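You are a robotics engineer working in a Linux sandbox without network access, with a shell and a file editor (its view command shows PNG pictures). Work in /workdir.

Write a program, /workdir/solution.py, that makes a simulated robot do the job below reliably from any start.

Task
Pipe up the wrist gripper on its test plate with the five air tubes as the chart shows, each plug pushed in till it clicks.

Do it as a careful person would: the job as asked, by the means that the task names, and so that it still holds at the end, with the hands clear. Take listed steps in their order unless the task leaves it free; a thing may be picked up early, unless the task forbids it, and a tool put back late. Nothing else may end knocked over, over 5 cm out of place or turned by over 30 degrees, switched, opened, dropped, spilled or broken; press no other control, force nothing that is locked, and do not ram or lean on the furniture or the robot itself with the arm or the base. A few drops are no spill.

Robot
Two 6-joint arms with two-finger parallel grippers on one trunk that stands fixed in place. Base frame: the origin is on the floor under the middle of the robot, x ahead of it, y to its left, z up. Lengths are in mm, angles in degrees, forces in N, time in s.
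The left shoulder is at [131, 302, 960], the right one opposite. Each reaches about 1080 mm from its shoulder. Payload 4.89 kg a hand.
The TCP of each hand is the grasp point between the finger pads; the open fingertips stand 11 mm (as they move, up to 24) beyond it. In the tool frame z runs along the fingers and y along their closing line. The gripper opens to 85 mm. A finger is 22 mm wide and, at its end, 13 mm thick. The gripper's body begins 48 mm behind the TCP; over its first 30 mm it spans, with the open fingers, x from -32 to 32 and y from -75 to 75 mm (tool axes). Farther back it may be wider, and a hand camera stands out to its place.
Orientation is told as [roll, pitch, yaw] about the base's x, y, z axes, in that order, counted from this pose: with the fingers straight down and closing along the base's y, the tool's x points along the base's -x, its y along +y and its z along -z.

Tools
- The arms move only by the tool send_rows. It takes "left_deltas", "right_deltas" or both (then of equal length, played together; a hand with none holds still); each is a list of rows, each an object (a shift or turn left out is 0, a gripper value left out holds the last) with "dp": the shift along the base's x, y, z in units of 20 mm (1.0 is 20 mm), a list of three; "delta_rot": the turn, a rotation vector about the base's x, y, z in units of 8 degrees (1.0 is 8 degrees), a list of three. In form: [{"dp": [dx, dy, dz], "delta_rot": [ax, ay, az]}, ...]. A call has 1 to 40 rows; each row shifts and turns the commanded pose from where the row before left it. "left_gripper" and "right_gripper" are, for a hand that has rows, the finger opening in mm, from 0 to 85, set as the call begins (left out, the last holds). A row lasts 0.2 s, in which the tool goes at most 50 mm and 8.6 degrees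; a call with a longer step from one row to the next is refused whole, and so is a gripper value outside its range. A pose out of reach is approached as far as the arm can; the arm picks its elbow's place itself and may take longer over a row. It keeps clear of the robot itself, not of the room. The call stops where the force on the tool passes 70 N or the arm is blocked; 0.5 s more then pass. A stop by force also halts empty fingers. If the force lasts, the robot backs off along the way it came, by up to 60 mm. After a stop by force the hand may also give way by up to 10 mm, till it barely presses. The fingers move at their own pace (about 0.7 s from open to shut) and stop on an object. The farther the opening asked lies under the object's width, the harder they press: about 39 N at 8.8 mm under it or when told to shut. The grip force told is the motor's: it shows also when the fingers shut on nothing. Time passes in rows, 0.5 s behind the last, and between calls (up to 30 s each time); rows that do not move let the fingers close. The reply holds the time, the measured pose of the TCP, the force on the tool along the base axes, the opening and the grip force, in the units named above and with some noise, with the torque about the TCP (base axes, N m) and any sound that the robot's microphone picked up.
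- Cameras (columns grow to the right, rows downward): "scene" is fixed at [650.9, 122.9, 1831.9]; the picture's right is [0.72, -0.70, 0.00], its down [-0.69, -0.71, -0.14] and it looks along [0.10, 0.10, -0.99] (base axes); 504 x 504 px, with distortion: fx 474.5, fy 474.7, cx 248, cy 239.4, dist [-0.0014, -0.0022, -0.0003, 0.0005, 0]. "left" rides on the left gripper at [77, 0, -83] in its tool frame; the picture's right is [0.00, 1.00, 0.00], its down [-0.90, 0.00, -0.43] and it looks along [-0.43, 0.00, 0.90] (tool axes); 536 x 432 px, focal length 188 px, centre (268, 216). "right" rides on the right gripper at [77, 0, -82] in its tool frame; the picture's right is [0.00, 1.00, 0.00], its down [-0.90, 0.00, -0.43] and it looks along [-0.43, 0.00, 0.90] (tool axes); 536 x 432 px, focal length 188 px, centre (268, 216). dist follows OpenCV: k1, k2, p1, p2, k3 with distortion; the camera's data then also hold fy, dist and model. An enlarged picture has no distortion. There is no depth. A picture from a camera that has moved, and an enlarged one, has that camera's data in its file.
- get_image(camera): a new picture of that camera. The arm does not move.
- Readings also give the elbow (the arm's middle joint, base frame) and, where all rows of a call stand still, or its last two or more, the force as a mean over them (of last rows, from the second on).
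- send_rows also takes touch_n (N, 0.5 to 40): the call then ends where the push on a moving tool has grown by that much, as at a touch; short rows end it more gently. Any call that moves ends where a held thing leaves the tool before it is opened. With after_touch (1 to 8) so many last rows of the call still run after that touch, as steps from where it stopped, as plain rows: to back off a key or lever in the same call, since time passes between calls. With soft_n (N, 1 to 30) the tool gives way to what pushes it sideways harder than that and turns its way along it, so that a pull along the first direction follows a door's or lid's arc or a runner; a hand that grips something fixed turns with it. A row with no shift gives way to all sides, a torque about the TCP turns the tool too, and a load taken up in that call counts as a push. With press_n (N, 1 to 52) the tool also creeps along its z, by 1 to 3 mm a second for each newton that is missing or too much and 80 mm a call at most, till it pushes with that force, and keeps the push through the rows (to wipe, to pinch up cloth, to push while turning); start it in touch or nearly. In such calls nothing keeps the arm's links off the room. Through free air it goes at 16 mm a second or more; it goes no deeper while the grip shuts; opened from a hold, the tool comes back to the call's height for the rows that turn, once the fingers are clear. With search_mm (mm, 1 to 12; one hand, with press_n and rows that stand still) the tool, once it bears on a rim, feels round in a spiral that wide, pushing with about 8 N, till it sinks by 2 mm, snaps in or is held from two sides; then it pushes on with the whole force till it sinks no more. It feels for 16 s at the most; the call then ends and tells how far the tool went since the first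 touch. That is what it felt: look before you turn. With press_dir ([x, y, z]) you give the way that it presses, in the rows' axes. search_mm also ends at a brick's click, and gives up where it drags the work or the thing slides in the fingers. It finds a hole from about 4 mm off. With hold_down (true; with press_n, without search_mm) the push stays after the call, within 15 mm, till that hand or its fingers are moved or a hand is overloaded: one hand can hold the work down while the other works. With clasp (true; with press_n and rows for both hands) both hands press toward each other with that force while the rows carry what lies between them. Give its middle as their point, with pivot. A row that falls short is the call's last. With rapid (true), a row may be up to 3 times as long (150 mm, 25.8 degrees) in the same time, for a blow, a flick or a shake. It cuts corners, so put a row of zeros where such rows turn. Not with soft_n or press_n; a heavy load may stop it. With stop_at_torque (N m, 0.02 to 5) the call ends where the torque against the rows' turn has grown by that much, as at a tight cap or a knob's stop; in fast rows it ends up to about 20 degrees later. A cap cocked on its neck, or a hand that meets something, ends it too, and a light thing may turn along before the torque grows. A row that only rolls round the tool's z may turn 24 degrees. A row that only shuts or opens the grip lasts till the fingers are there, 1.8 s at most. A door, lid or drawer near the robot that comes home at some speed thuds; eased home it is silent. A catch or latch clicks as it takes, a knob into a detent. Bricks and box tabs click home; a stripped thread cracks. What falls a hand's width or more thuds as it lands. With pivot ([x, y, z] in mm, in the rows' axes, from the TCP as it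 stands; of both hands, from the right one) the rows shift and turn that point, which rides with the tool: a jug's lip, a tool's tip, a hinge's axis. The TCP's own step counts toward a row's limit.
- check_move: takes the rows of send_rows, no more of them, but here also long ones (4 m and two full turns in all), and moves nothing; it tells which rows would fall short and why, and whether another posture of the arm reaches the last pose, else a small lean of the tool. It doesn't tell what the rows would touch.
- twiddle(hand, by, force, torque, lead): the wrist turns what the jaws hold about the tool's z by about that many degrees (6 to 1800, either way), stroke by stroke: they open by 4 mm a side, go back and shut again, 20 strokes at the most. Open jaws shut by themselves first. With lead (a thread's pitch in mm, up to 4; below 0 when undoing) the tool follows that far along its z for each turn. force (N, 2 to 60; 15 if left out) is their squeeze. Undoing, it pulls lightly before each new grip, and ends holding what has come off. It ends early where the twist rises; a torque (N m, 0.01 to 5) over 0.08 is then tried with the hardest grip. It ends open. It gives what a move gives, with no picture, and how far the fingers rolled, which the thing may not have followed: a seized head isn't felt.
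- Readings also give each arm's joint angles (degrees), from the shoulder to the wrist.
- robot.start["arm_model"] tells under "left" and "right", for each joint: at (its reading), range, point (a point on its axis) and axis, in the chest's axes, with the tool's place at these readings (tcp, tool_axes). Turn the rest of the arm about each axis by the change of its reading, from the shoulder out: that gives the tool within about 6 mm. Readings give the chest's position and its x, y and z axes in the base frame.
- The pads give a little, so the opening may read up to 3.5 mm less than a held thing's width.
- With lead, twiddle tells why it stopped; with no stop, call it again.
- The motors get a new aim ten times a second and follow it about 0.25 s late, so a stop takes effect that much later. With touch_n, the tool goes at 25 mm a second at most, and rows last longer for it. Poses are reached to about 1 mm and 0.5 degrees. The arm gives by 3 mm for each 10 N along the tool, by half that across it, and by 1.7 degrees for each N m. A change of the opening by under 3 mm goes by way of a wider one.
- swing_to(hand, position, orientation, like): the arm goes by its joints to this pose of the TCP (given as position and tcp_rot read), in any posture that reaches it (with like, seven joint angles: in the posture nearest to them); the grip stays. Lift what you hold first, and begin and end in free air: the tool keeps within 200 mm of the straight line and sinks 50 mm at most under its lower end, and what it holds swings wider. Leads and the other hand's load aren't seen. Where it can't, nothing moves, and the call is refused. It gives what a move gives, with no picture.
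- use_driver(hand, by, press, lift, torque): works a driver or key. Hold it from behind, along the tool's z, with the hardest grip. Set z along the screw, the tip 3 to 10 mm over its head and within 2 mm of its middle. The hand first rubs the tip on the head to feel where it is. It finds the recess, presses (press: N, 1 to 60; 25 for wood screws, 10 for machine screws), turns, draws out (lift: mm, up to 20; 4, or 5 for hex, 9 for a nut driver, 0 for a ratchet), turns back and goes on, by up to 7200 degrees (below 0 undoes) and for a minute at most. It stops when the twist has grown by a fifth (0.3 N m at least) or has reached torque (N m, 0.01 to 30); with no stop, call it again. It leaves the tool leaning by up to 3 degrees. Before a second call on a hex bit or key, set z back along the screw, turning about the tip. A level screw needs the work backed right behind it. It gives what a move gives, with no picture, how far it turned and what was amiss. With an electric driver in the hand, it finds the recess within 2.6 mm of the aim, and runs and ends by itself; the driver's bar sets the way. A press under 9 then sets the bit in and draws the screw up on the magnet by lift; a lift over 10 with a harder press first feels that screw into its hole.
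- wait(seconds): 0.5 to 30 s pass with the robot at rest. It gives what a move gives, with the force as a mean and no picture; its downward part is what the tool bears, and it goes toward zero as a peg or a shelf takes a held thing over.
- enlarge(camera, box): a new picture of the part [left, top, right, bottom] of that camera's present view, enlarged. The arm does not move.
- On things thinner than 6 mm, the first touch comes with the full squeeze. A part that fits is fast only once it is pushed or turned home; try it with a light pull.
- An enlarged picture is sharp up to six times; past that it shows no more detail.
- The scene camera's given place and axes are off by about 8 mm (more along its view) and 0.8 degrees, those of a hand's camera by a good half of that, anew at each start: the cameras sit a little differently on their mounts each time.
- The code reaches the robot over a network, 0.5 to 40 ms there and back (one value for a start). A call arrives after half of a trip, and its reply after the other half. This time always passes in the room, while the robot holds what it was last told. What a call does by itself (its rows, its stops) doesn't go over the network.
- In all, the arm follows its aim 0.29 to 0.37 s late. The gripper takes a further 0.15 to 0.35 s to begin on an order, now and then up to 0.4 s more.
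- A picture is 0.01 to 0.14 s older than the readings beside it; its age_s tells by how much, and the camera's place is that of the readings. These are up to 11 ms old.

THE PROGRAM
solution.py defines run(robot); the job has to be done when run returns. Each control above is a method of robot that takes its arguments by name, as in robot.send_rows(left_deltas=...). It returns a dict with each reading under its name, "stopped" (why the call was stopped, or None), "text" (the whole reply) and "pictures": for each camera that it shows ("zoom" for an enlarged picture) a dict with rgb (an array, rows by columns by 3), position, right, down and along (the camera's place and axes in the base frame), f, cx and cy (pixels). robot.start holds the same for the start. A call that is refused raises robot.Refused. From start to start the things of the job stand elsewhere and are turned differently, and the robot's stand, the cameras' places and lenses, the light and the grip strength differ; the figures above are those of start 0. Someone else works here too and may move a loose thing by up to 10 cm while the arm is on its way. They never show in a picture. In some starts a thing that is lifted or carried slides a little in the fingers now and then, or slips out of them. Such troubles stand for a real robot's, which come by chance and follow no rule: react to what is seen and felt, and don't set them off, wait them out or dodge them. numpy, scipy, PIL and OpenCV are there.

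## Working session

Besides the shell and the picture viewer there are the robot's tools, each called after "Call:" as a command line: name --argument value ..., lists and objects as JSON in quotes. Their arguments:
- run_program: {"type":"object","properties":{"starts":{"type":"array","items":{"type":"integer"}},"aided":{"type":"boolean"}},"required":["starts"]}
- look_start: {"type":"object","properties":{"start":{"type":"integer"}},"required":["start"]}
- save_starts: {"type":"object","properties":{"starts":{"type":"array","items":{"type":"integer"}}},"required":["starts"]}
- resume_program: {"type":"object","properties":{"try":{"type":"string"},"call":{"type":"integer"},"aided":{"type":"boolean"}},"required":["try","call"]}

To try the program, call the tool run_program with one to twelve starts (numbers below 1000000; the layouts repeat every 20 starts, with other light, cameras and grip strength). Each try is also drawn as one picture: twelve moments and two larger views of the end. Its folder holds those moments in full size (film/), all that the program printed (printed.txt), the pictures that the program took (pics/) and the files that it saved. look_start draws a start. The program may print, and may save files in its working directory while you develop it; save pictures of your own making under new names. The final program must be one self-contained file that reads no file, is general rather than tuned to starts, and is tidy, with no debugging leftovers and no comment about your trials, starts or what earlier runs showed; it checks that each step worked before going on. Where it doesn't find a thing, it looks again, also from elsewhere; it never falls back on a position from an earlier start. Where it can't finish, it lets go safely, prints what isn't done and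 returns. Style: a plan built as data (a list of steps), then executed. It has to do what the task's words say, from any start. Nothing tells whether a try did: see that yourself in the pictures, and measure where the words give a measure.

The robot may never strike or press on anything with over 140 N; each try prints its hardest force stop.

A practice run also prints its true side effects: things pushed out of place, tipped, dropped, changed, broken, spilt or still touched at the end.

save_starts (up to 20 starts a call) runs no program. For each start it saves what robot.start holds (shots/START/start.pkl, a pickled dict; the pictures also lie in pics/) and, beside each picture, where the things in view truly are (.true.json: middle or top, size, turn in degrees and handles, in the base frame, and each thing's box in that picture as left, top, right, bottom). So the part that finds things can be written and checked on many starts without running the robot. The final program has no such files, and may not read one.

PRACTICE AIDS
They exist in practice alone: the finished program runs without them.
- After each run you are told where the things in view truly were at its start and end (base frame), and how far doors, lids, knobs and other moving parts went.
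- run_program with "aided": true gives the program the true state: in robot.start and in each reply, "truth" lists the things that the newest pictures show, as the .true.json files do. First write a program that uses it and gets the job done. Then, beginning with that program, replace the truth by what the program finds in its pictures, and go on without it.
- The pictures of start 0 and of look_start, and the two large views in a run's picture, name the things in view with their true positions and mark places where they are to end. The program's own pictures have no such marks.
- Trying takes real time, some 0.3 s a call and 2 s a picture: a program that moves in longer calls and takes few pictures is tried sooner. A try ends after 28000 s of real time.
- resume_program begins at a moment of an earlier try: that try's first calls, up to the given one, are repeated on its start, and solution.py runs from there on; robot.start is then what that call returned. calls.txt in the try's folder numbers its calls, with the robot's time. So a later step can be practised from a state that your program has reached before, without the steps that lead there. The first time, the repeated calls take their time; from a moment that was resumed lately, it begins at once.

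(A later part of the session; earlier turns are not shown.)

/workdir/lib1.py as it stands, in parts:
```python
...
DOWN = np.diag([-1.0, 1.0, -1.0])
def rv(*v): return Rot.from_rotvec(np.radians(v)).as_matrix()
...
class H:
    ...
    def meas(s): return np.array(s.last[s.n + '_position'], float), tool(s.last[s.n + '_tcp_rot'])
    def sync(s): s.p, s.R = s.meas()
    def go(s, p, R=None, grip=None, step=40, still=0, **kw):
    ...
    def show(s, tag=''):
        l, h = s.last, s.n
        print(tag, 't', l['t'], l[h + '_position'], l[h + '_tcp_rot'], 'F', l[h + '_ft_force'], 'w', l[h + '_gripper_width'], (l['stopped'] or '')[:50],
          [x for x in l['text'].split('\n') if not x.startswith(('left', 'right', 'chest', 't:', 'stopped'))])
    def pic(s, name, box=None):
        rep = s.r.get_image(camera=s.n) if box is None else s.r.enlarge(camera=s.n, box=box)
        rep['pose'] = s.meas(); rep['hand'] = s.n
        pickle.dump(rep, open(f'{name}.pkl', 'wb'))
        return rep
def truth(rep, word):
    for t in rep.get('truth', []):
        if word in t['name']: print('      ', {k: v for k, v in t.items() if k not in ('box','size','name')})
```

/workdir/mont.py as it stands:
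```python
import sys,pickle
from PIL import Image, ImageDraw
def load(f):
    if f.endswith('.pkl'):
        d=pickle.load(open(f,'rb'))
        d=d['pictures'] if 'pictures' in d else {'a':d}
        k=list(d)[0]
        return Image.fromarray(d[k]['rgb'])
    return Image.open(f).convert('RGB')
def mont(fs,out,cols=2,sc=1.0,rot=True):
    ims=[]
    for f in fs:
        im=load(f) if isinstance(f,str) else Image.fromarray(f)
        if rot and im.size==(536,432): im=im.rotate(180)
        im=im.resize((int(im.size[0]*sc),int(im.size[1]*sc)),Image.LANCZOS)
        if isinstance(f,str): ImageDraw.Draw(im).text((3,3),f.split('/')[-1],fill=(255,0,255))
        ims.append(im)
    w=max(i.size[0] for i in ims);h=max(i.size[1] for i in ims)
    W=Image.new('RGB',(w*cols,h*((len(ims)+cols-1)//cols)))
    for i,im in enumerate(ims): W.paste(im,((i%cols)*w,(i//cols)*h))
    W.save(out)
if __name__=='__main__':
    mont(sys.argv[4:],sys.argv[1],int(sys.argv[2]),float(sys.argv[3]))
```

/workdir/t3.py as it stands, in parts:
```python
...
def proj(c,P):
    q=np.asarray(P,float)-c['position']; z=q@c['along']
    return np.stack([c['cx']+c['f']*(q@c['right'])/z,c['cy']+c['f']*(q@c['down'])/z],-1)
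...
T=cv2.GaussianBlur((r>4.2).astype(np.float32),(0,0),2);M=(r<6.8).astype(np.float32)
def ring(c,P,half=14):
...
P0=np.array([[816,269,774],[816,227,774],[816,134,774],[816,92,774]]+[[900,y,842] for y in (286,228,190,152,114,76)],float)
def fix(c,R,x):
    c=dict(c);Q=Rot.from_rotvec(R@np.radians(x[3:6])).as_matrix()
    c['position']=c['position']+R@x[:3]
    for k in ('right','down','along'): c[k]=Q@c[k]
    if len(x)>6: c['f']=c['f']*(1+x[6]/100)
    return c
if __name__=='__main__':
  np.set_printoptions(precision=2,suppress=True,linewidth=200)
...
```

```bash
cd /workdir; R=runs/007_start0; head -22 $R/printed.txt | cut -c1-200; python3 mont.py v/a.png 3 1 $R/b0.pkl $R/a0.pkl $R/b1.pkl
```

```text
(0, 0) [785.7  91.  791.3]  t 36.9 [787.5, 89.5, 791.8] [0.2, 0.8, 0.0] F [-17.0, 1.7, 1.9] w 13.8  []
(1, 0) [784.3  92.1 791.4]  t 45.1 [792.6, 92.2, 791.5] [0.1, 0.2, 0.0] F [-3.5, -0.2, -1.1] w 13.8  []
(2, 0) [784.6  93.2 791.7]  t 50.2 [791.6, 92.1, 791.4] [-0.1, 0.3, -0.2] F [-5.4, -1.2, -0.2] w 13.8  []
(3, 0) [784.5  94.4 791.4]  t 55.4 [787.3, 94.5, 791.7] [0.1, 0.9, -0.1] F [-17.2, 1.5, 2.0] w 13.8  []
(-1, 0) [784.5  90.  790.9]  t 63.6 [787.3, 88.7, 790.5] [0.1, 0.9, -0.1] F [-17.8, 1.5, 2.3] w 13.8  []
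(-2, 0) [784.1  89.2 791.3]  t 68.7 [787.4, 88.9, 791.2] [0.1, 0.9, -0.1] F [-18.0, 1.2, 2.9] w 13.8  []
(-3, 0) [784.   88.  791.7]  t 77.0 [787.2, 87.5, 791.9] [0.1, 0.7, -0.1] F [-14.1, 1.9, 1.7] w 13.8  []
(0, 1) [784.6  91.5 792.5]  t 83.2 [793.8, 91.8, 791.6] [0.1, 0.3, 0.0] F [-3.6, 1.4, -0.3] w 13.8  []
(0, 2) [784.   90.9 794.1]  t 91.4 [787.2, 90.1, 794.1] [0.0, 1.0, -0.2] F [-19.5, 1.0, 2.9] w 13.8  []
(0, 3) [784.6  91.3 794.5]  t 99.7 [787.3, 90.7, 794.1] [0.1, 0.9, -0.1] F [-18.9, 1.3, 1.5] w 13.8  []
(0, -1) [783.   91.4 790.3]  t 105.9 [791.6, 91.9, 791.4] [0.1, 0.1, 0.0] F [-5.1, 2.3, 3.4] w 13.8  []
(0, -2) [783.8  91.4 789.2]  t 114.1 [787.5, 91.3, 788.8] [0.0, 0.8, -0.2] F [-14.7, -0.5, 2.7] w 13.8  []
(0, -3) [783.5  90.9 788.4]  t 120.3 [787.2, 90.8, 787.5] [0.1, 0.9, -0.1] F [-18.5, 1.2, 3.5] w 13.8  []
0 t 125.1 [786.3, 92.1, 791.4] [0.0, 0.1, -0.1] F [-0.2, 0.5, -0.1] w 13.8  []
1 t 126.5 [788.0, 92.0, 792.1] [0.0, 0.1, -0.1] F [0.4, -0.1, 0.2] w 13.8  []
2 t 127.9 [789.5, 92.0, 791.5] [0.0, 0.2, 0.0] F [-0.9, 2.2, -2.3] w 13.8  []
3 t 129.4 [791.3, 91.9, 791.2] [0.1, 0.2, 0.0] F [-4.0, 3.6, -0.3] w 13.8  []
4 t 130.8 [792.9, 92.0, 791.5] [0.0, 0.2, -0.1] F [-3.6, 1.4, -0.7] w 13.8  []
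5 t 132.3 [794.6, 91.9, 791.4] [0.1, 0.2, 0.0] F [-5.2, 2.0, 1.2] w 13.8  []
6 t 133.7 [795.6, 92.0, 791.5] [0.0, 0.4, -0.1] F [-8.0, 1.9, 2.2] w 13.8  []
7 t 135.2 [796.5, 91.9, 791.5] [0.1, 0.5, 0.0] F [-10.8, 3.4, 2.3] w 13.8  []
8 t 136.6 [798.9, 92.0, 791.6] [0.1, 0.5, -0.1] F [-9.2, 2.2, 1.4] w 13.8  []
```

View /workdir/v/a.png

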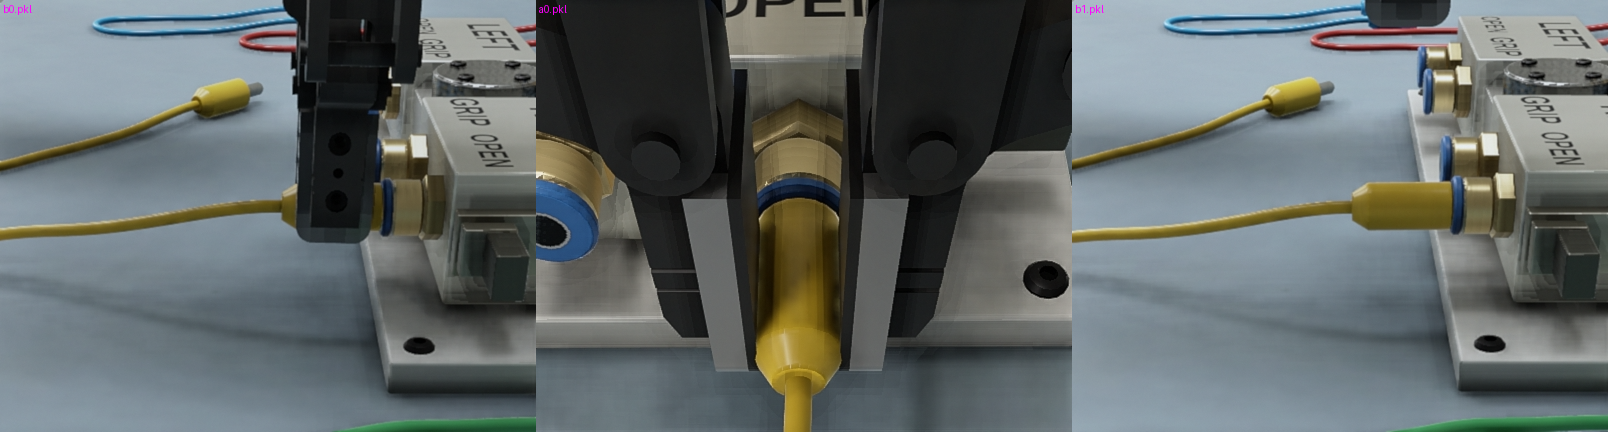

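```bash
cd /workdir; cat > t5.py <<'EOF'
from t3 import *
np.set_printoptions(precision=2,suppress=True,linewidth=200)
Q=np.array([[0,88,0],[0,46,0],[0,-46,0],[0,-88,0]]+[[84,y,67] for y in (106,48,10,-28,-66,-104)],float)
a=np.radians(25.5)
for s in (0,8,19):
  for h in ('left','right'):
    obs=[];ds=[]
    for k in range(7):
        d=pickle.load(open(f'runs/006_start{s}/{h}{k}.pkl','rb'));c=d['pictures']['zoom']
        p,R=d['pose'];ds.append((p,R,c))
        c2=dict(c,position=p+R@[77,0,-82.5],right=R@[0,1,0],down=R@[-np.cos(a),0,-np.sin(a)],along=R@[-np.sin(a),0,np.cos(a)])
        for i,P in enumerate(P0):
            uv,sc=ring(c,P)
            if sc>0.8 and not (k==0 and i<4): obs.append((c2,R,i,uv,sc,k))
    def f(x):
        W=Q@rv(0,0,x[3]).T+x[:3]
        return np.concatenate([proj(fix(c,R,x[4:10]),W[i])-uv for c,R,i,uv,sc,k in obs])
    o=least_squares(f,np.r_[816,180,773,0,np.zeros(6)],loss='soft_l1',f_scale=0.3)
    e=f(o.x).reshape(-1,2)
    print(s,h,len(obs),'rms %.2f'%np.sqrt((e**2).mean()),o.x)
    def g(x):
        G=rv(*x[3:6]);out=[]
        for p,R,c in ds:
            A=np.c_[c['right'],c['down'],c['along']]
            M=rv(*x[9:12])@np.array([[0,1,0],[-np.cos(a),0,-np.sin(a)],[-np.sin(a),0,np.cos(a)]]).T
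            out+=[G@(p+R@x[6:9]-[0,0,960])+[0,0,960]+x[:3]-c['position'],(G@R@M-A).ravel()*100]
        return np.concatenate(out)
    o=least_squares(g,np.zeros(12));print('     G,M',o.x,'rms',np.sqrt((o.fun**2).mean()))
EOF
python3 t5.py
```

```text
0 left 66 rms 0.23 [815.87 180.01 772.81   0.03  -0.55  -1.6    7.41  -0.42   0.13  -0.22]
     G,M [ -0.    -0.36  -0.19  -0.03   0.03  -0.04  76.95  -0.   -83.09   0.02   0.     0.04] rms 0.07506630026736479
0 right 63 rms 0.11 [815.95 180.08 772.82  -0.16   6.35  -1.44  -9.74   0.03  -0.1    0.13]
     G,M [  0.36  -1.04  -0.24  -0.07  -0.04  -0.02  76.43   0.01 -82.39   0.     0.06   0.09] rms 0.06470524570325717
8 left 66 rms 0.14 [815.97 180.23 772.85  -0.11  -2.17   2.14   2.16   0.36  -0.43  -0.1 ]
     G,M [ -0.04   0.7   -1.18   0.07  -0.04   0.    76.9    0.16 -82.96  -0.01  -0.07  -0.02] rms 0.06485710299927948
8 right 61 rms 0.15 [815.67 179.94 772.96   0.14   3.52  -3.03 -11.14  -0.37   0.68  -0.58]
     G,M [ -0.43   0.64  -1.07   0.07  -0.1    0.04  76.82   0.07 -82.85  -0.    -0.01   0.03] rms 0.07446654529409966
19 left 64 rms 0.18 [815.71 179.45 772.96   0.18  -5.19   1.65  -1.5    0.16  -0.29  -0.27]
     G,M [ -0.47   0.37  -0.41   0.04   0.01   0.05  76.78  -0.06 -82.74  -0.03   0.03  -0.07] rms 0.08156059274516816
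19 right 65 rms 0.15 [815.85 179.64 772.82   0.08  -1.98  -2.79  -2.33  -0.05   0.24  -0.17]
     G,M [ -0.89   0.48  -0.03   0.1    0.02   0.03  76.72   0.03 -82.94  -0.     0.01  -0.12] rms 0.06935833125399071
```

```bash
cd /workdir; cat > t6.py <<'EOF'
import pickle,numpy as np,cv2
from lib1 import *
from t3 import proj
d=pickle.load(open('shots/0/start.pkl','rb'))
class Chain:
    def __init__(s,m,chest):
        j=[i for i,a in enumerate(m['axis']) if any(a)]
        s.at=np.array(m['at'])[j];s.pt=np.array(m['point'])[j]+chest;s.ax=np.array(m['axis'])[j];s.rng=np.array(m['range'])[j]
        s.p=np.array(m['tcp'])+chest;s.R=np.array(m['tool_axes']).T
    def fk(s,q):
        R=np.eye(3);t=np.zeros(3);P=[];A=[]
        for Q,p,a in zip(Rot.from_rotvec(s.ax*np.radians(q-s.at)[:,None]).as_matrix(),s.pt,s.ax):
            P.append(R@p+t);A.append(R@a);t=t+R@(p-Q@p);R=R@Q
        return R@s.p+t,R@s.R,np.array(P),np.array(A)
    def ik(s,p,R):
        q=s.at.copy()
        for i in range(60):
            p0,R0,P,A=s.fk(q)
            e=np.r_[p-p0,300*Rot.from_matrix(R@R0.T).as_rotvec()]
            if np.linalg.norm(e)<0.5: return q
            J=np.r_[np.cross(A,p0-P).T,300*A.T]
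            dq=np.degrees(J.T@np.linalg.solve(J@J.T+100*np.eye(6),e))
            q=np.clip(q+dq*min(1,15/abs(dq).max()),s.rng[:,0],s.rng[:,1])
        return None
if __name__=='__main__':
  ch={h:Chain(d['arm_model'][h],np.array(d['chest position'])) for h in ('left','right')}
  def mint(h,p,yaw):
    for t in (0,10,15,20,25,30,35,40,50):
        R=rv(0,0,yaw)@rv(0,-t,0)@DOWN
        q=ch[h].ik(np.array(p)-18*R[:,2],R)
        if q is not None and q[2]>15: return t
    return -1
  for h in ch:
    print(h,'ports',[mint(h,[801,y,773],0) for y in (268,226,134,92)],[mint(h,[885,y,840],0) for y in (286,228,190,152,114,76)])
    for yaw in (-35,0,35):
        print(' yaw',yaw)
        for y in ((580,450,330,150,0,-150) if h=='left' else (150,0,-150)):
            print('   y',y,[mint(h,[x,y,747],yaw) for x in (750,800,850,900,950,1000,1030)])
  acc=0
  for s in range(20):
    c=pickle.load(open(f'shots/{s}/start.pkl','rb'))['pictures']['scene']
    X,Y=np.meshgrid(np.arange(1250,550,-1.),np.arange(800,-450,-1.),indexing='ij')
    uv=proj(c,np.stack([X,Y,X*0+745],-1)).astype(np.float32)
    im=cv2.remap(c['rgb'],uv[...,0],uv[...,1],cv2.INTER_LINEAR,borderMode=cv2.BORDER_REPLICATE)
    acc=acc+im.astype(float)/20
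  acc=acc.astype(np.uint8)
  for x in range(600,1250,100): cv2.line(acc,(0,1250-x),(1250,1250-x),(255,0,255),1);cv2.putText(acc,str(x),(0,1250-x),0,0.4,(255,0,255))
  for y in range(-400,800,100): cv2.line(acc,(800-y,0),(800-y,700),(255,0,255),1);cv2.putText(acc,str(y),(800-y,690),0,0.4,(255,0,255))
  cv2.imwrite('v/a.png',acc[...,::-1])
EOF
python3 t6.py
```

```text
left ports [0, 0, 0, 0] [0, 0, 0, 0, 0, 0]
 yaw -35
   y 580 [0, 0, 0, 0, 0, 15, 25]
   y 450 [0, 0, 0, 0, 0, 10, 15]
   y 330 [0, 0, 0, 0, 0, 10, 15]
   y 150 [0, 0, 0, 0, 10, 15, 25]
   y 0 [0, 0, 0, 10, 20, 30, 40]
   y -150 [0, 10, 15, 25, 40, -1, -1]
 yaw 0
   y 580 [0, 0, 0, 0, 0, 10, 15]
   y 450 [0, 0, 0, 0, 0, 10, 15]
   y 330 [0, 0, 0, 0, 0, 10, 15]
   y 150 [0, 0, 0, 0, 10, 15, 25]
   y 0 [0, 0, 0, 10, 20, 35, 50]
   y -150 [0, 10, 20, 35, -1, -1, -1]
 yaw 35
   y 580 [0, 0, 0, 0, 0, 10, 20]
   y 450 [0, 0, 0, 0, 0, 10, 15]
   y 330 [0, 0, 0, 0, 0, 10, 20]
   y 150 [0, 0, 0, 0, 10, 25, 50]
   y 0 [0, 0, 0, 10, 50, -1, -1]
   y -150 [0, 15, -1, -1, -1, -1, -1]
right ports [35, 25, 10, 0] [-1, -1, 40, 30, 20, 15]
 yaw -35
   y 150 [0, 15, -1, -1, -1, -1, -1]
   y 0 [0, 0, 0, 10, 50, -1, -1]
   y -150 [0, 0, 0, 0, 10, 25, 50]
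 yaw 0
   y 150 [0, 10, 20, 35, -1, -1, -1]
   y 0 [0, 0, 0, 10, 20, 35, 50]
   y -150 [0, 0, 0, 0, 10, 15, 25]
 yaw 35
   y 150 [0, 10, 15, 25, 40, -1, -1]
   y 0 [0, 0, 0, 10, 20, 30, 40]
   y -150 [0, 0, 0, 0, 10, 15, 25]
```

View /workdir/v/a.png

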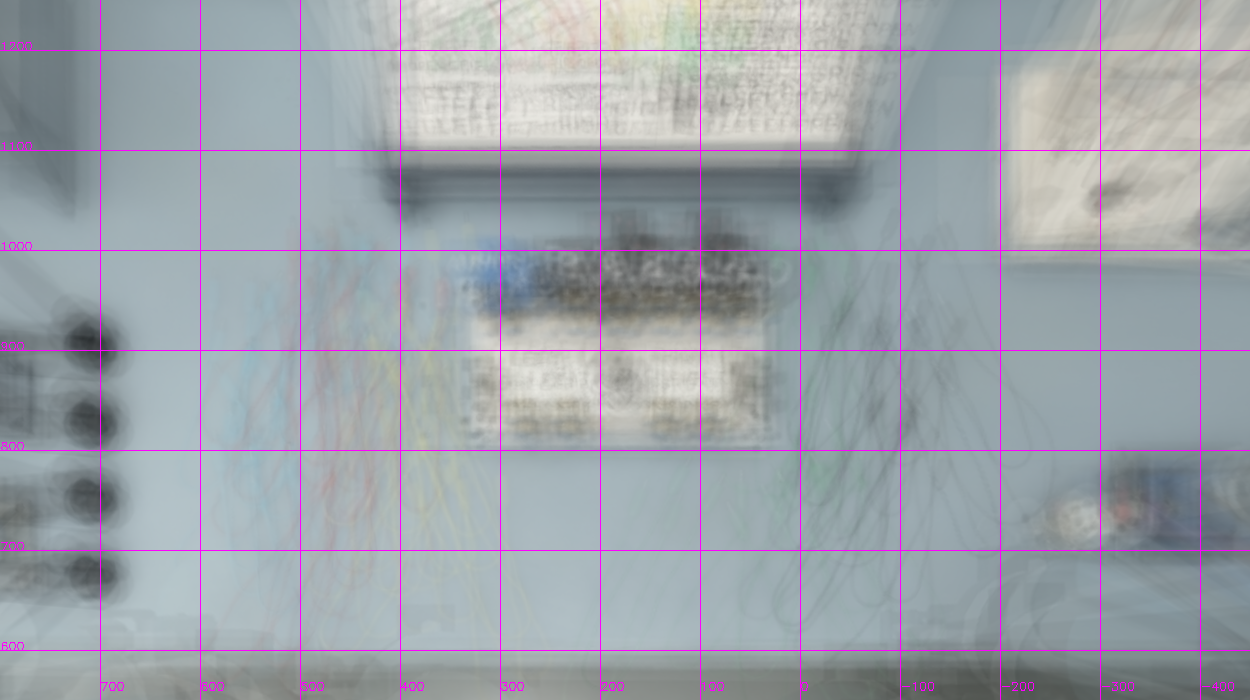

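```bash
cd /workdir; cat lib1.py > solution.py; cat >> solution.py <<'EOF'
def run(robot):
    h = H(robot, 'left')
    def exact(p):
        for k in range(4):
            e = np.array(p) - h.meas()[0]
            if k and np.abs(e[1:]).max() < 0.4: break
            h.go(h.p + e, still=1)
    for dy, dz, f in [(0, 0, 6), (2.5, 0, 6), (-2, -2.5, 6), (0, 4, 6), (-2, 2, 18)]:
        exact([785, 92 + dy, 791.5 + dz]); h.show((dy, dz))
        h.last = robot.send_rows(left_deltas=[{}] * 5, press_n=f, press_dir=[1, 0, 0], search_mm=5); h.show('   search'); print('    ', h.last['stopped'])
        h.sync()
        truth(robot.get_image(camera='left'), 'yellow tube plug')
        if f < 10: h.go([780, h.p[1], h.p[2]], step=3); h.show('   back')
    h.go(h.p, still=2); h.show()
    h.go(h.p + [-3, 0, 0], step=1, still=2); h.show()
    h.go(h.p, grip=26, still=3); h.show()
    h.go(h.p + [0, 0, 60], step=20)
    truth(h.pic('a1'), 'yellow tube plug')
EOF
```

```text
(no output)
```

Call:
resume_program --try "runs/003_start0" --call 31 --aided true

```text
start 0: the program ran to its end; ended at 92 s after 30 calls; force stops 0; side effects: none; picture: runs/008_start0/film.png
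truly, at the start (base frame, mm): blue air tube middle [731.0, 520.0, 743.0]; blue tube plug middle [818.0, 548.0, 747.0], turned -84.0 degrees; blue tube plug middle [822.0, 510.0, 747.0], turned -84.0 degrees; red air tube middle [863.0, 475.0, 743.0]; red tube plug middle [988.0, 495.0, 747.0], turned -90.0 degrees; red tube plug middle [988.0, 457.0, 747.0], turned -90.0 degrees; yellow air tube middle [725.0, 432.0, 743.0]; yellow tube plug middle [847.0, 403.0, 747.0], turned -112.0 degrees; yellow tube plug middle [833.0, 368.0, 747.0], turned -112.0 degrees; green air tube middle [860.0, -14.0, 745.0]; green tube plug middle [981.0, 20.0, 747.0], turned -87.0 degrees; green tube plug middle [995.0, -23.0, 747.0], turned -87.0 degrees; black air tube middle [878.0, -55.0, 744.0]; black tube plug middle [1011.0, -96.0, 747.0], turned -114.0 degrees; black tube plug middle [986.0, -129.0, 747.0], turned -109.0 degrees; knurled collet nut middle [680.0, 704.0, 753.0], turned 180.0 degrees
truly, at the end (base frame, mm): blue air tube middle [731.0, 520.0, 743.0]; blue tube plug middle [818.0, 548.0, 747.0], turned -84.0 degrees; blue tube plug middle [822.0, 510.0, 747.0], turned -84.0 degrees; red air tube middle [863.0, 475.0, 743.0]; red tube plug middle [988.0, 495.0, 747.0], turned -90.0 degrees; red tube plug middle [988.0, 457.0, 747.0], turned -90.0 degrees; yellow air tube middle [678.0, 179.0, 748.0]; yellow tube plug middle [762.0, 324.0, 747.0], turned -41.0 degrees; yellow tube plug middle [801.0, 92.0, 772.0], turned -91.0 degrees; green air tube middle [860.0, -14.0, 745.0]; green tube plug middle [981.0, 20.0, 747.0], turned -87.0 degrees; green tube plug middle [995.0, -23.0, 747.0], turned -87.0 degrees; black air tube middle [878.0, -55.0,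 744.0]; black tube plug middle [1011.0, -96.0, 747.0], turned -114.0 degrees; black tube plug middle [986.0, -129.0, 747.0], turned -109.0 degrees; white element middle [725.0, -265.0, 776.0], turned -90.0 degrees
d): it sank and bears ag ['the left tool went since the first touch: [8.6, -3.2, 0.4]']
     stopped in row 5 (left hand): it sank and bears again, or is held from two sides; the commanded pose is now the measured one
       {'centre': [802.0, 92.0, 774.0], 'yaw': -90.0, 'tilt': 88, 'foot_top_z': [766.0, 782.0]}
   back t 54.6 [780.0, 90.7, 792.5] [0.8, 2.3, 0.4] F [-0.4, 0.3, 0.6] w 13.8  []
(-2, -2.5) t 58.8 [784.7, 88.9, 788.4] [0.8, 2.3, 0.4] F [0.4, -0.4, 1.1] w 13.8  []
   search t 67.2 [795.7, 91.1, 792.9] [1.6, 3.3, 0.4] F [-1.6, -0.1, -0.3] w 13.8 stopped in row 5 (left hand): it sank and bears ag ['the left tool went since the first touch: [7.8, 1.9, 4.1]']
     stopped in row 5 (left hand): it sank and bears again, or is held from two sides; the commanded pose is now the measured one
       {'centre': [802.0, 92.0, 774.0], 'yaw': -90.0, 'tilt': 87, 'foot_top_z': [766.0, 783.0]}
   back t 69.1 [780.0, 90.5, 792.1] [1.6, 3.3, 0.4] F [0.1, -0.1, -0.3] w 13.8  []
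(0, 4) t 71.2 [786.2, 91.8, 795.3] [1.6, 3.3, 0.4] F [-0.1, -0.1, -0.8] w 13.8  []
   search t 76.7 [796.1, 91.4, 793.8] [1.3, 5.2, 0.5] F [-0.8, -0.5, -0.3] w 13.8 stopped in row 5 (left hand): it sank and bears ag ['the left tool went since the first touch: [8.0, -0.5, -1.9]']
     stopped in row 5 (left hand): it sank and bears again, or is held from two sides; the commanded pose is now the measured one
       {'centre': [802.0, 92.0, 775.0], 'yaw': -90.0, 'tilt': 85, 'foot_top_z': [766.0, 784.0]}
   back t 78.5 [780.6, 91.5, 794.8] [1.3, 5.2, 0.5] F [0.2, -0.7, -0.6] w 13.8  []
(-2, 2) t 79.6 [784.5, 90.2, 793.6] [1.3, 5.2, 0.5] F [0.8, -0.2, 0.5] w 13.8  []
   search t 85.8 [798.9, 90.8, 795.8] [2.2, 10.4, 0.8] F [-2.5, -0.4, 0.1] w 13.8 stopped in row 5 (left hand): it sank and bears ag ['the left tool went since the first touch: [6.2, -0.1, 1.8]']
     stopped in row 5 (left hand): it sank and bears again, or is held from two sides; the commanded pose is now the measured one
       {'centre': [803.0, 92.0, 776.0], 'yaw': -90.0, 'tilt': 80, 'foot_top_z': [765.0, 788.0]}
 t 87.1 [798.9, 90.7, 795.8] [2.3, 10.4, 0.8] F [-2.1, 0.8, -0.3] w 13.8  []
 t 88.7 [798.1, 91.2, 795.5] [2.2, 10.0, 0.8] F [5.7, -0.6, -0.6] w 13.8  []
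 t 91.0 [797.8, 91.2, 795.5] [2.2, 9.8, 0.8] F [-0.6, 0.2, 0.6] w 26.3  []
       {'centre': [762.0, 324.0, 747.0], 'yaw': -41.0, 'tilt': 90, 'foot_top_z': [740.0, 754.0]}
       {'centre': [801.0, 92.0, 772.0], 'yaw': -91.0, 'tilt': 92, 'foot_top_z': [764.0, 781.0]}
```

```bash
cd /workdir; R=runs/008_start0; grep -v "763.0, 32\|764.0, 32" $R/printed.txt | head -14 | cut -c1-330
```

```text
(0, 0) t 34.0 [786.3, 92.3, 791.6] [0.1, -0.1, 0.0] F [-0.6, -0.6, -0.3] w 13.8  []
   search t 41.2 [795.7, 91.6, 791.8] [0.6, 0.9, 0.4] F [-0.8, -0.3, -0.1] w 13.8 stopped in row 5 (left hand): it sank and bears ag ['the left tool went since the first touch: [5.1, -0.4, 0.3]']
     stopped in row 5 (left hand): it sank and bears again, or is held from two sides; the commanded pose is now the measured one
       {'centre': [803.0, 92.0, 773.0], 'yaw': -90.0, 'tilt': 89, 'foot_top_z': [766.0, 781.0]}
   back t 43.1 [779.8, 91.1, 791.8] [0.5, 0.9, 0.4] F [-0.5, 0.0, -0.9] w 13.8  []
(2.5, 0) t 46.2 [785.2, 94.7, 791.8] [0.5, 0.9, 0.4] F [1.2, -0.8, 0.0] w 13.8  []
   search t 52.7 [795.9, 91.8, 792.6] [0.8, 2.3, 0.4] F [-1.7, -1.3, 0.1] w 13.8 stopped in row 5 (left hand): it sank and bears ag ['the left tool went since the first touch: [8.6, -3.2, 0.4]']
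     stopped in row 5 (left hand): it sank and bears again, or is held from two sides; the commanded pose is now the measured one
       {'centre': [802.0, 92.0, 774.0], 'yaw': -90.0, 'tilt': 88, 'foot_top_z': [766.0, 782.0]}
   back t 54.6 [780.0, 90.7, 792.5] [0.8, 2.3, 0.4] F [-0.4, 0.3, 0.6] w 13.8  []
(-2, -2.5) t 58.8 [784.7, 88.9, 788.4] [0.8, 2.3, 0.4] F [0.4, -0.4, 1.1] w 13.8  []
   search t 67.2 [795.7, 91.1, 792.9] [1.6, 3.3, 0.4] F [-1.6, -0.1, -0.3] w 13.8 stopped in row 5 (left hand): it sank and bears ag ['the left tool went since the first touch: [7.8, 1.9, 4.1]']
     stopped in row 5 (left hand): it sank and bears again, or is held from two sides; the commanded pose is now the measured one
       {'centre': [802.0, 92.0, 774.0], 'yaw': -90.0, 'tilt': 87, 'foot_top_z': [766.0, 783.0]}
```

```bash
cd /workdir; (cat lib1.py; sed -n '/^class Chain/,/^if __name__/p' t6.py | head -n -1) > solution.py; cat >> solution.py <<'EOF'
PORT = dict(LO=(816,268,773),LG=(816,226,773),RG=(816,134,773),RO=(816,92,773),AIR=(900,286,840),P=(900,228,840),A=(900,190,840),B=(900,152,840),C=(900,114,840),D=(900,76,840))
def plugs(rep, col):
    out = []
    for t in rep['truth']:
        if t['name'] == col + ' tube plug':
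            y, tl = np.radians(t['yaw'] + 90), np.radians(t['tilt'])
            out.append((np.array(t['centre']), np.array([np.cos(y) * np.sin(tl), np.sin(y) * np.sin(tl), np.cos(tl)])))
    return out
def run(robot):
    np.set_printoptions(precision=1, suppress=True)
    h = H(robot, 'left'); ch = Chain(robot.start['arm_model']['left'], np.array(robot.start['chest position']))
    r = H(robot, 'right'); r.go([450, -330, 1050])
    def exact(p):
        for k in range(4):
            e = np.array(p) - h.meas()[0]
            if np.abs(e[1:]).max() < 0.4: break
            h.go(h.p + e, still=1)
    def inhand(col, tag):
        rep = robot.get_image(camera='left'); p, R = h.meas()
        c, a = min(plugs(rep, col), key=lambda x: np.linalg.norm(x[0] - p))
        return R.T @ (c - p), R.T @ a
    steps = [('yellow','RO'),('red','RG'),('black','LO'),('green','LG'),('black','D'),('green','C'),('yellow','B'),('red','A'),('blue','P'),('blue','AIR')]
    for n, (col, port) in enumerate(steps):
        h.go([520, 480, 1000], DOWN, grip=28, step=48)
        rep = robot.enlarge(camera='scene', box=[0, 0, 504, 504]); pickle.dump(rep, open(f's{n}.pkl', 'wb'))
        best = None
        for c, a in plugs(rep, col):
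            if c[2] > 762: continue
            yaw = np.degrees(np.arctan2(a[1], a[0]))
            for t in (0, 15, 30):
                R = rv(0, 0, yaw) @ rv(0, -t, 0) @ DOWN
                p = c - 7 * a - {0: 18.5, 15: 17, 30: 16}[t] * R[:, 2]
                q = ch.ik(p + [0, 0, 50], R)
                if q is not None and q[2] > 15:
                    cost = t + (100 if c[0] > 850 and abs(c[1] - 180) < 200 else 0) + abs(c[1] - 180) * 0.01
                    if best is None or cost < best[0]: best = cost, p, R, t, c, yaw
                    break
        if best is None: print(col, 'unreachable', plugs(rep, col)); continue
        _, p, R, t, c, yaw = best
        print(col, port, 'from', c, round(yaw), 'tilt', t)
        h.go([p[0] - 30, p[1], 900], R, step=48); h.go(p + [0, 0, 30], still=1); h.pic(f'g{n}')
        h.go(p + [0, 0, 6], step=10); h.go(p + (h.p - h.meas()[0]), step=3)
        h.go(h.p, grip=0, still=4)
        high = PORT[port][2] > 800
        h.go(p + [0, 0, 50], step=15); o0 = inhand(col, 'lift')
        R2 = rv(0, -t, 0) @ DOWN
        W = np.array(PORT[port], float)
        h.go([min(p[0], 750), p[1], 830 if not high else 900], R2, step=25)
        h.go([750 if not high else 830, W[1], 830 if not high else 900], R2, step=25)
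        o1 = inhand(col, 'carry')
        S = W - [22 + 3, 0, 0] - R2 @ o1[0] * [1, 0, 1]
        h.go(S + [-3, 0, 30], step=20); h.go(S + [-1, 0, 0], step=10, still=1); exact(S)
        o2 = inhand(col, 'port'); h.pic(f'p{n}')
        print('     ', h.last['left_gripper_width'], o0[0], o0[1] * 57, '|', o1[0], o1[1] * 57, '|', o2[0], o2[1] * 57)
        h.go(h.p + [8, 0, 0], step=2, still=1)
        if h.meas()[0][0] < S[0] + 5:
            h.show('      blocked')
            h.go(h.p - [6, 0, 0], step=2)
            h.last = robot.send_rows(left_deltas=[{}] * 5, press_n=4, press_dir=[1, 0, 0], search_mm=5); h.sync(); h.show('      search')
            h.go(h.p + (h.R - R2) @ o2[0], R2)
        h.go(h.p + [17, 0, 0], step=2, still=2); h.show('      push')
        h.go(h.p - [7, 0, 0], step=3)
        h.go(h.p, grip=26, still=3)
        h.go(h.p + [0, 0, 70], step=20)
    h.go([520, 480, 1000], DOWN, grip=28, step=48)
    rep = robot.enlarge(camera='scene', box=[0, 0, 504, 504]); pickle.dump(rep, open(f's10.pkl', 'wb'))
EOF
```

```text
(no output)
```

Call:
run_program --starts '[1,15,14]' --aided true

```text
start 1: the program ran to its end; ended at 355 s after 249 calls; force stops 0; side effects: none; picture: runs/009_start1/film.png
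truly, at the start (base frame, mm): blue air tube middle [913.0, 427.0, 743.0]; blue tube plug middle [1004.0, 435.0, 747.0], turned -97.0 degrees; blue tube plug middle [999.0, 397.0, 747.0], turned -97.0 degrees; red air tube middle [773.0, 419.0, 743.0]; red tube plug middle [888.0, 472.0, 747.0], turned -73.0 degrees; red tube plug middle [897.0, 435.0, 747.0], turned -82.0 degrees; yellow air tube middle [763.0, 366.0, 744.0]; yellow tube plug middle [887.0, 379.0, 747.0], turned -88.0 degrees; yellow tube plug middle [888.0, 352.0, 747.0], turned -90.0 degrees; green air tube middle [658.0, 48.0, 744.0]; green tube plug middle [777.0, -8.0, 747.0], turned -124.0 degrees; green tube plug middle [755.0, -37.0, 747.0], turned -122.0 degrees; black air tube middle [714.0, -4.0, 743.0]; black tube plug middle [835.0, -68.0, 747.0], turned -128.0 degrees; black tube plug middle [810.0, -97.0, 747.0], turned -120.0 degrees; white element middle [725.0, -265.0, 776.0], turned -90.0 degrees
truly, at the end (base frame, mm): blue air tube middle [805.0, 248.0, 816.0]; blue tube plug middle [885.0, 285.0, 839.0], turned -90.0 degrees; blue tube plug middle [892.0, 228.0, 840.0], turned -90.0 degrees; red air tube middle [751.0, 203.0, 777.0]; red tube plug middle [892.0, 190.0, 840.0], turned -90.0 degrees; red tube plug middle [808.0, 134.0, 773.0], turned -90.0 degrees; yellow air tube middle [752.0, 166.0, 778.0]; yellow tube plug middle [892.0, 152.0, 840.0], turned -90.0 degrees; yellow tube plug middle [808.0, 92.0, 773.0], turned -90.0 degrees; green air tube middle [741.0, 139.0, 776.0]; green tube plug middle [808.0, 226.0, 773.0], turned -90.0 degrees; green tube plug middle [892.0, 114.0, 840.0], turned -90.0 degrees; black air tube middle [741.0, 140.0, 775.0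]; black tube plug middle [808.0, 268.0, 773.0], turned -90.0 degrees; black tube plug middle [892.0, 76.0, 840.0], turned -90.0 degrees; star knob middle [745.0, -380.0, 887.0], turned -90.0 degrees
 133.9, 793.8] [0.1, 1.4, -0.2] F [-26.8, 3.2, 5.1] w 13.6  ['heard: snap']
black LO from [835. -68. 747.] -38 tilt 0
      14.1 [-7.  -0.7 19.4] [-57.    0.1  -0. ] | [-7.4 -0.  18.7] [-57.    0.1   0.1] | [-6.9  0.2 19.4] [-57.    0.2   0.1]
      push t 94.9 [801.1, 267.5, 792.4] [0.2, 0.8, -0.1] F [-23.3, 1.5, 6.4] w 14.1  ['heard: snap']
green LG from [771.  -5. 747.] -46 tilt 0
      13.8 [-7.2  0.6 18.1] [-57.   -0.1   0. ] | [-6.7  0.1 18.2] [-57.    0.1  -0.1] | [-7.4 -0.3 18.5] [-57.    0.1  -0.1]
      push t 128.6 [801.2, 225.6, 791.5] [0.3, 1.1, -0.1] F [-25.4, -1.2, 3.6] w 13.8  ['heard: snap']
black D from [735. -19. 747.] -58 tilt 0
      13.5 [-6.3 -0.4 18.7] [-57.   -0.1   0.1] | [-6.7 -0.  19.4] [-57.   -0.1   0.1] | [-6.5 -0.4 19.2] [-57.   -0.1   0.1]
      push t 163.9 [885.8, 75.6, 859.1] [0.2, 1.1, 0.0] F [-26.5, 2.3, 3.0] w 13.5  ['heard: snap']
green C from [722.  29. 747.] -59 tilt 0
      14.2 [-7.1 -0.6 18.8] [-57.   -0.   -0.1] | [-6.8  0.3 19. ] [-57.    0.1   0.2] | [-7.2 -0.2 18.1] [-57.    0.1   0.2]
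      push t 197.3 [885.7, 113.6, 858.9] [0.2, 0.9, 0.0] F [-23.8, 3.9, 2.8] w 14.2  ['heard: snap']
yellow B from [762. 336. 747.] 49 tilt 0
      14.1 [-6.8 -0.5 18.2] [-57.    0.8   0.2] | [-6.9 -0.1 18.1] [-57.    0.7  -0. ] | [-7.1  0.2 18.3] [-57.   -0.3  -0. ]
      push t 229.0 [885.6, 151.7, 858.6] [0.1, 1.1, 0.2] F [-26.6, 0.9, 3.8] w 14.1  ['heard: snap']
red A from [749. 387. 747.] 53 tilt 0
      13.7 [-6.4 -0.4 18.6] [-57.   -0.2  -0.1] | [-6.  -0.3 17.8] [-57.   -0.1  -0.8] | [-5.9  0.3 17.5] [-57.   -0.1  -0.9]
      push t 265.1 [886.2, 189.5, 857.8] [0.0, 1.0, 0.2] F [-28.6, 3.2, 4.8] w 13.7  ['heard: snap']
blue P from [999. 397. 747.] -6 tilt 15
      13.9 [-4.6  0.4 21.1] [-55.    0.1  14.8] | [-4.8 -0.6 21.4] [-55.    0.   14.8] | [-5.1  0.  21.3] [-55.    0.   14.8]
      push t 296.7 [882.2, 227.5, 859.4] [0.1, -13.9, 0.0] F [-26.9, 0.7, 3.2] w 13.9  ['heard: snap']
blue AIR from [777. 343. 749.] 81 tilt 0
      13.3 [-7.   0.  16.9] [-55.    3.8 -14.6] | [-7.3 -0.  16.9] [-54.9   3.5 -14.8] | [-6.9  0.2 17.1] [-54.9   3.5 -14.8]
      blocked t 326.8 [872.0, 285.9, 857.0] [-0.2, 0.6, 0.2] F [-12.1, -0.8, 1.4] w 13.3  []
      search t 342.0 [875.5, 285.1, 863.0] [1.1, 0.8, 0.2] F [-0.9, 0.8, 0.1] w 13.3 stopped in row 5 (left hand): it sank and bears ag ['the left tool went since the first touch: [3.8, -1.0, 6.1]']
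      push t 345.9 [880.0, 285.6, 862.7] [0.2, 2.0, 0.0] F [-43.4, 3.9, 5.1] w 13.3  []

start 15: the program ran to its end; ended at 360 s after 252 calls; force stops 0; side effects: none; picture: runs/009_start15/film.png
truly, at the start (base frame, mm): blue air tube middle [844.0, 547.0, 743.0]; blue tube plug middle [935.0, 545.0, 747.0], turned -103.0 degrees; blue tube plug middle [927.0, 508.0, 747.0], turned -103.0 degrees; red air tube middle [891.0, 489.0, 743.0]; red tube plug middle [1000.0, 425.0, 747.0], turned -129.0 degrees; red tube plug middle [976.0, 396.0, 747.0], turned -130.0 degrees; yellow air tube middle [690.0, 424.0, 743.0]; yellow tube plug middle [809.0, 382.0, 747.0], turned -118.0 degrees; yellow tube plug middle [790.0, 348.0, 747.0], turned -118.0 degrees; green air tube middle [740.0, -31.0, 743.0]; green tube plug middle [864.0, -2.0, 747.0], turned -94.0 degrees; green tube plug middle [873.0, -39.0, 747.0], turned -83.0 degrees; black air tube middle [682.0, -50.0, 744.0]; black tube plug middle [820.0, -88.0, 747.0], turned -114.0 degrees; black tube plug middle [784.0, -129.0, 747.0], turned -110.0 degrees; white element middle [725.0, -265.0, 776.0], turned -90.0 degrees
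truly, at the end (base frame, mm): blue air tube middle [822.0, 244.0, 802.0]; blue tube plug middle [907.0, 268.0, 768.0], turned -80.0 degrees; blue tube plug middle [892.0, 228.0, 840.0], turned -89.0 degrees; red air tube middle [756.0, 213.0, 780.0]; red tube plug middle [892.0, 190.0, 840.0], turned -90.0 degrees; red tube plug middle [808.0, 134.0, 773.0], turned -90.0 degrees; yellow air tube middle [753.0, 169.0, 778.0]; yellow tube plug middle [892.0, 152.0, 840.0], turned -90.0 degrees; yellow tube plug middle [808.0, 92.0, 773.0], turned -90.0 degrees; green air tube middle [758.0, 124.0, 778.0]; green tube plug middle [892.0, 114.0, 840.0], turned -90.0 degrees; green tube plug middle [808.0, 226.0, 773.0], turned -90.0 degrees; black air tube middle [741.0, 148.0, 774.0]; black tube plug middle [808.0, 268.0, 773.0], turned -90.0 degrees; black tube plug middle [892.0, 76.0, 840.0], turned -90.0 degrees; star knob middle [745.0, -380.0, 887.0], turned -90.0 degrees
.6, 791.3] [0.0, 1.3, -0.2] F [-23.9, -0.4, 1.9] w 13.6  ['heard: snap']
black LO from [820. -88. 747.] -24 tilt 0
      13.5 [-7.1 -0.5 17.8] [-57.    0.1  -1.2] | [-6.8  0.3 17.9] [-57.    0.2  -0. ] | [-6.9 -0.1 18.7] [-57.    0.2  -0. ]
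      push t 94.2 [801.6, 267.7, 791.2] [0.0, 1.1, -0.2] F [-22.4, -0.3, 5.8] w 13.5  ['heard: snap']
green LG from [870. -40. 747.] -8 tilt 15
      14.0 [-6.  -0.6 21. ] [-55.1  -0.1  14.8] | [-5.9  0.4 21.2] [-55.1   0.1  14.5] | [-5.4 -0.1 21.8] [-55.1   0.1  14.5]
      push t 129.5 [799.5, 225.5, 793.1] [0.1, -14.1, 0.1] F [-20.8, 3.2, 7.0] w 14.0  ['heard: snap']
black D from [612.  33. 747.] -91 tilt 0
      13.6 [-8.2  0.5 18.7] [-57.   -0.2  -0.1] | [-7.9 -0.5 18.6] [-57.    0.1  -0.1] | [-7.5  0.  18.2] [-57.   0.  -0.]
      push t 165.9 [885.5, 75.7, 858.4] [0.2, 1.2, -0.1] F [-24.3, 0.1, 4.6] w 13.6  ['heard: snap']
green C from [769.  27. 747.] -56 tilt 0
      13.2 [-6.4 -0.4 17.8] [-57.   -0.1  -0.1] | [-6.2 -0.  18.5] [-57.    0.2   0. ] | [-6.9 -0.3 17.4] [-57.    0.2   0. ]
      push t 200.3 [886.5, 113.4, 858.0] [0.4, 1.2, -0.1] F [-24.7, 4.3, 2.0] w 13.2  ['heard: snap']
yellow B from [767. 325. 747.] 46 tilt 0
      13.9 [-5.3  0.2 20.2] [-57.    0.    1.1] | [-5.3 -0.3 20.1] [-57.    0.2   0.9] | [-6.   0.2 20.8] [-57.    0.2   1. ]
      push t 233.0 [887.7, 151.7, 860.0] [0.2, 1.5, -0.2] F [-25.0, 1.7, 3.5] w 13.9  ['heard: snap']
red A from [892. 381. 747.] 29 tilt 0
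      14.2 [-7.3 -0.4 17.8] [-57.    0.2   0.1] | [-6.8 -0.1 18.4] [-57.   -0.1  -0. ] | [-7.4 -0.  17.7] [-57.   -0.1  -0. ]
      push t 268.3 [885.8, 189.4, 858.1] [0.2, 1.0, 0.0] F [-24.4, 1.7, 4.7] w 13.6  ['heard: snap']
blue P from [779. 377. 748.] 70 tilt 0
      13.5 [-7.   0.5 16.4] [-56.7   3.9  -5. ] | [-7.3  0.  16.6] [-56.7   3.8  -5. ] | [-7.1  0.2 16.8] [-56.7   3.8  -5. ]
      push t 303.2 [886.0, 227.5, 856.7] [0.1, 1.0, 0.2] F [-23.4, 2.1, 2.0] w 13.5  ['heard: snap']
blue AIR from [764. 331. 749.] 97 tilt 0
      13.5 [-6.2  0.2 14.9] [-52.8  12.1 -17.6] | [-6.8 -0.4 15.3] [-52.8  12.4 -17.6] | [-6.6  0.4 15. ] [-52.8  12.3 -17.6]
      blocked t 336.3 [872.8, 285.0, 855.2] [0.0, 0.5, -0.2] F [-10.5, -0.6, 2.5] w 13.5  []
      search t 347.5 [884.7, 284.5, 847.5] [0.2, 2.4, -0.2] F [-1.2, -0.4, -1.9] w 13.5 stopped in row 5 (left hand): it sank and bears ag ['the left tool went since the first touch: [12.2, -0.4, -7.8]']
      push t 351.4 [889.2, 284.1, 845.0] [0.1, 1.4, 0.0] F [-44.8, 2.1, 2.2] w 13.5  []

start 14: the program ran to its end; ended at 364 s after 259 calls; force stops 1, the hardest at 70 N; side effects: none; picture: runs/009_start14/film.png
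truly, at the start (base frame, mm): blue air tube middle [915.0, 459.0, 743.0]; blue tube plug middle [983.0, 457.0, 747.0], turned -72.0 degrees; blue tube plug middle [994.0, 420.0, 747.0], turned -72.0 degrees; red air tube middle [739.0, 465.0, 743.0]; red tube plug middle [864.0, 478.0, 747.0], turned -93.0 degrees; red tube plug middle [862.0, 440.0, 747.0], turned -93.0 degrees; yellow air tube middle [721.0, 381.0, 743.0]; yellow tube plug middle [845.0, 404.0, 747.0], turned -88.0 degrees; yellow tube plug middle [846.0, 366.0, 747.0], turned -88.0 degrees; green air tube middle [637.0, 37.0, 742.0]; green tube plug middle [766.0, 56.0, 747.0], turned -90.0 degrees; green tube plug middle [766.0, 19.0, 747.0], turned -90.0 degrees; black air tube middle [756.0, -83.0, 743.0]; black tube plug middle [892.0, -78.0, 747.0], turned -96.0 degrees; black tube plug middle [888.0, -116.0, 747.0], turned -96.0 degrees; knurled collet nut middle [680.0, 704.0, 753.0], turned 180.0 degrees
truly, at the end (base frame, mm): blue air tube middle [816.0, 279.0, 815.0]; blue tube plug middle [892.0, 286.0, 840.0], turned -91.0 degrees; blue tube plug middle [892.0, 228.0, 840.0], turned -90.0 degrees; red air tube middle [748.0, 200.0, 779.0]; red tube plug middle [892.0, 190.0, 840.0], turned -90.0 degrees; red tube plug middle [808.0, 134.0, 773.0], turned -90.0 degrees; yellow air tube middle [750.0, 165.0, 779.0]; yellow tube plug middle [892.0, 152.0, 840.0], turned -90.0 degrees; yellow tube plug middle [808.0, 92.0, 773.0], turned -90.0 degrees; green air tube middle [740.0, 131.0, 765.0]; green tube plug middle [808.0, 226.0, 773.0], turned -90.0 degrees; green tube plug middle [895.0, 125.0, 797.0], turned -76.0 degrees; black air tube middle [722.0, 164.0, 764.0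]; black tube plug middle [808.0, 268.0, 773.0], turned -90.0 degrees; black tube plug middle [876.0, 104.0, 797.0], turned -103.0 degrees; star knob middle [745.0, -380.0, 887.0], turned -90.0 degrees
0.1   0.1] | [-5.8 -0.6 17. ] [-57.    0.    0.1]
      push t 134.0 [803.0, 225.8, 790.5] [0.0, 1.0, -0.1] F [-23.1, 1.2, 3.7] w 13.9  ['heard: snap']
black D from [742.   4. 747.] -61 tilt 0
      0.0 [-7.7  1.2 37.5] [-56.9   0.2  -4. ] | [ 85.8 -70.9 153.6] [-27.7 -49.7  -4. ] | [155.7 -73.3 186.4] [-27.7 -49.7  -3.2]
      blocked t 164.5 [897.5, 78.6, 935.9] [-0.5, -1.5, -0.1] F [-0.5, 0.0, -0.8] w 0.0  []
      search t 178.4 [898.6, 79.1, 935.3] [-0.6, -1.6, -0.1] F [0.4, -0.7, 0.0] w 0.0  []
      push t 180.5 [900.8, 79.9, 934.7] [-0.7, -1.8, -0.1] F [0.0, 1.0, -0.5] w 0.0  []
green C from [764.  12. 747.] -32 tilt 0
      12.8 [-34.3  15.6  21.7] [-49.2  26.  -12.2] | [-34.   15.1  21. ] [-49.8  26.3  -8.6] | [-34.3  15.9  20.9] [-49.9  26.4  -7.7]
      push t 214.7 [863.5, 113.9, 859.8] [0.2, 0.2, 0.2] F [-10.1, 0.8, 1.5] w 12.8  ['stops so far: 1, the hardest at 70 N']
yellow B from [750. 332. 747.] 52 tilt 0
      13.7 [-7.2  0.2 20.8] [-57.   -0.1  -0. ] | [-6.6 -0.4 21.2] [-57.   -0.1   0.3] | [-6.3  0.5 20.7] [-57.   -0.1   0.3]
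      push t 247.9 [886.4, 151.6, 860.9] [0.2, 1.2, 0.1] F [-25.1, 2.4, 0.8] w 13.7  ['heard: snap', 'stops so far: 1, the hardest at 70 N']
red A from [761. 366. 747.] 52 tilt 0
      14.2 [-6.7 -0.3 18.1] [-57.   -0.    0.2] | [-6.7  0.1 17.7] [-57.   -0.   -1.1] | [-6.8 -0.3 17.8] [-57.   -0.   -1.1]
      push t 281.9 [886.7, 189.7, 858.0] [0.1, 1.0, -0.1] F [-23.9, 1.3, 2.7] w 14.2  ['heard: snap', 'stops so far: 1, the hardest at 70 N']
blue P from [994. 420. 747.] 18 tilt 15
      14.1 [-5.4 -0.1 22.2] [-55.    0.1  14.8] | [-5.8  0.  22.3] [-55.1   0.1  14.8] | [-5.6  0.2 22.3] [-55.    0.2  14.8]
      push t 315.6 [882.4, 227.6, 860.5] [0.0, -14.2, -0.2] F [-20.5, 1.6, 3.2] w 14.1  ['heard: snap', 'stops so far: 1, the hardest at 70 N']
blue AIR from [823. 366. 748.] 99 tilt 0
      13.8 [-7.8  0.5 17.7] [-56.6  -3.1  -5.8] | [-8.  -0.1 16.8] [-56.7  -0.8  -5.8] | [-6.8 -0.1 17.1] [-56.7  -0.9  -5.8]
      blocked t 344.2 [871.5, 286.6, 857.2] [0.2, 0.5, -0.1] F [-11.8, -0.2, 0.7] w 13.8  ['stops so far: 1, the hardest at 70 N']
      search t 352.4 [876.1, 285.5, 859.9] [0.3, 1.7, -0.2] F [-0.3, 0.2, 0.7] w 13.8 stopped in row 5 (left hand): it sank and bears ag ['the left tool went since the first touch: [5.1, -1.7, 2.5]', 'stops so far: 1, the hardest at 70 N']
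      push t 356.1 [885.4, 285.7, 858.4] [0.1, 1.2, -0.1] F [-25.3, 0.5, 0.9] w 13.8  ['heard: snap', 'stops so far: 1, the hardest at 70 N']
```

```bash
cd /workdir; cat > top.py <<'EOF'
import sys,pickle,numpy as np,cv2
from t3 import proj
from mont import mont
def top(f,res=1.6,z=750):
    c=list(pickle.load(open(f,'rb'))['pictures'].values())[0]
    X,Y=np.meshgrid(np.arange(1060,500,-res),np.arange(620,-220,-res),indexing='ij')
    uv=proj(c,np.stack([X,Y,X*0+z],-1)).astype(np.float32)
    im=cv2.remap(c['rgb'],uv[...,0],uv[...,1],cv2.INTER_CUBIC)
    cv2.putText(im,f.split('/',1)[1],(2,12),0,0.4,(255,0,255));return im
if __name__=='__main__': mont([top(f) for f in sys.argv[1:]],'v/a.png',3,1)
EOF
python3 top.py runs/009_start1/s{2,4,6,8,9,10}.pkl runs/009_start14/s{2,4,5}.pkl
```

```text
(no output)
```

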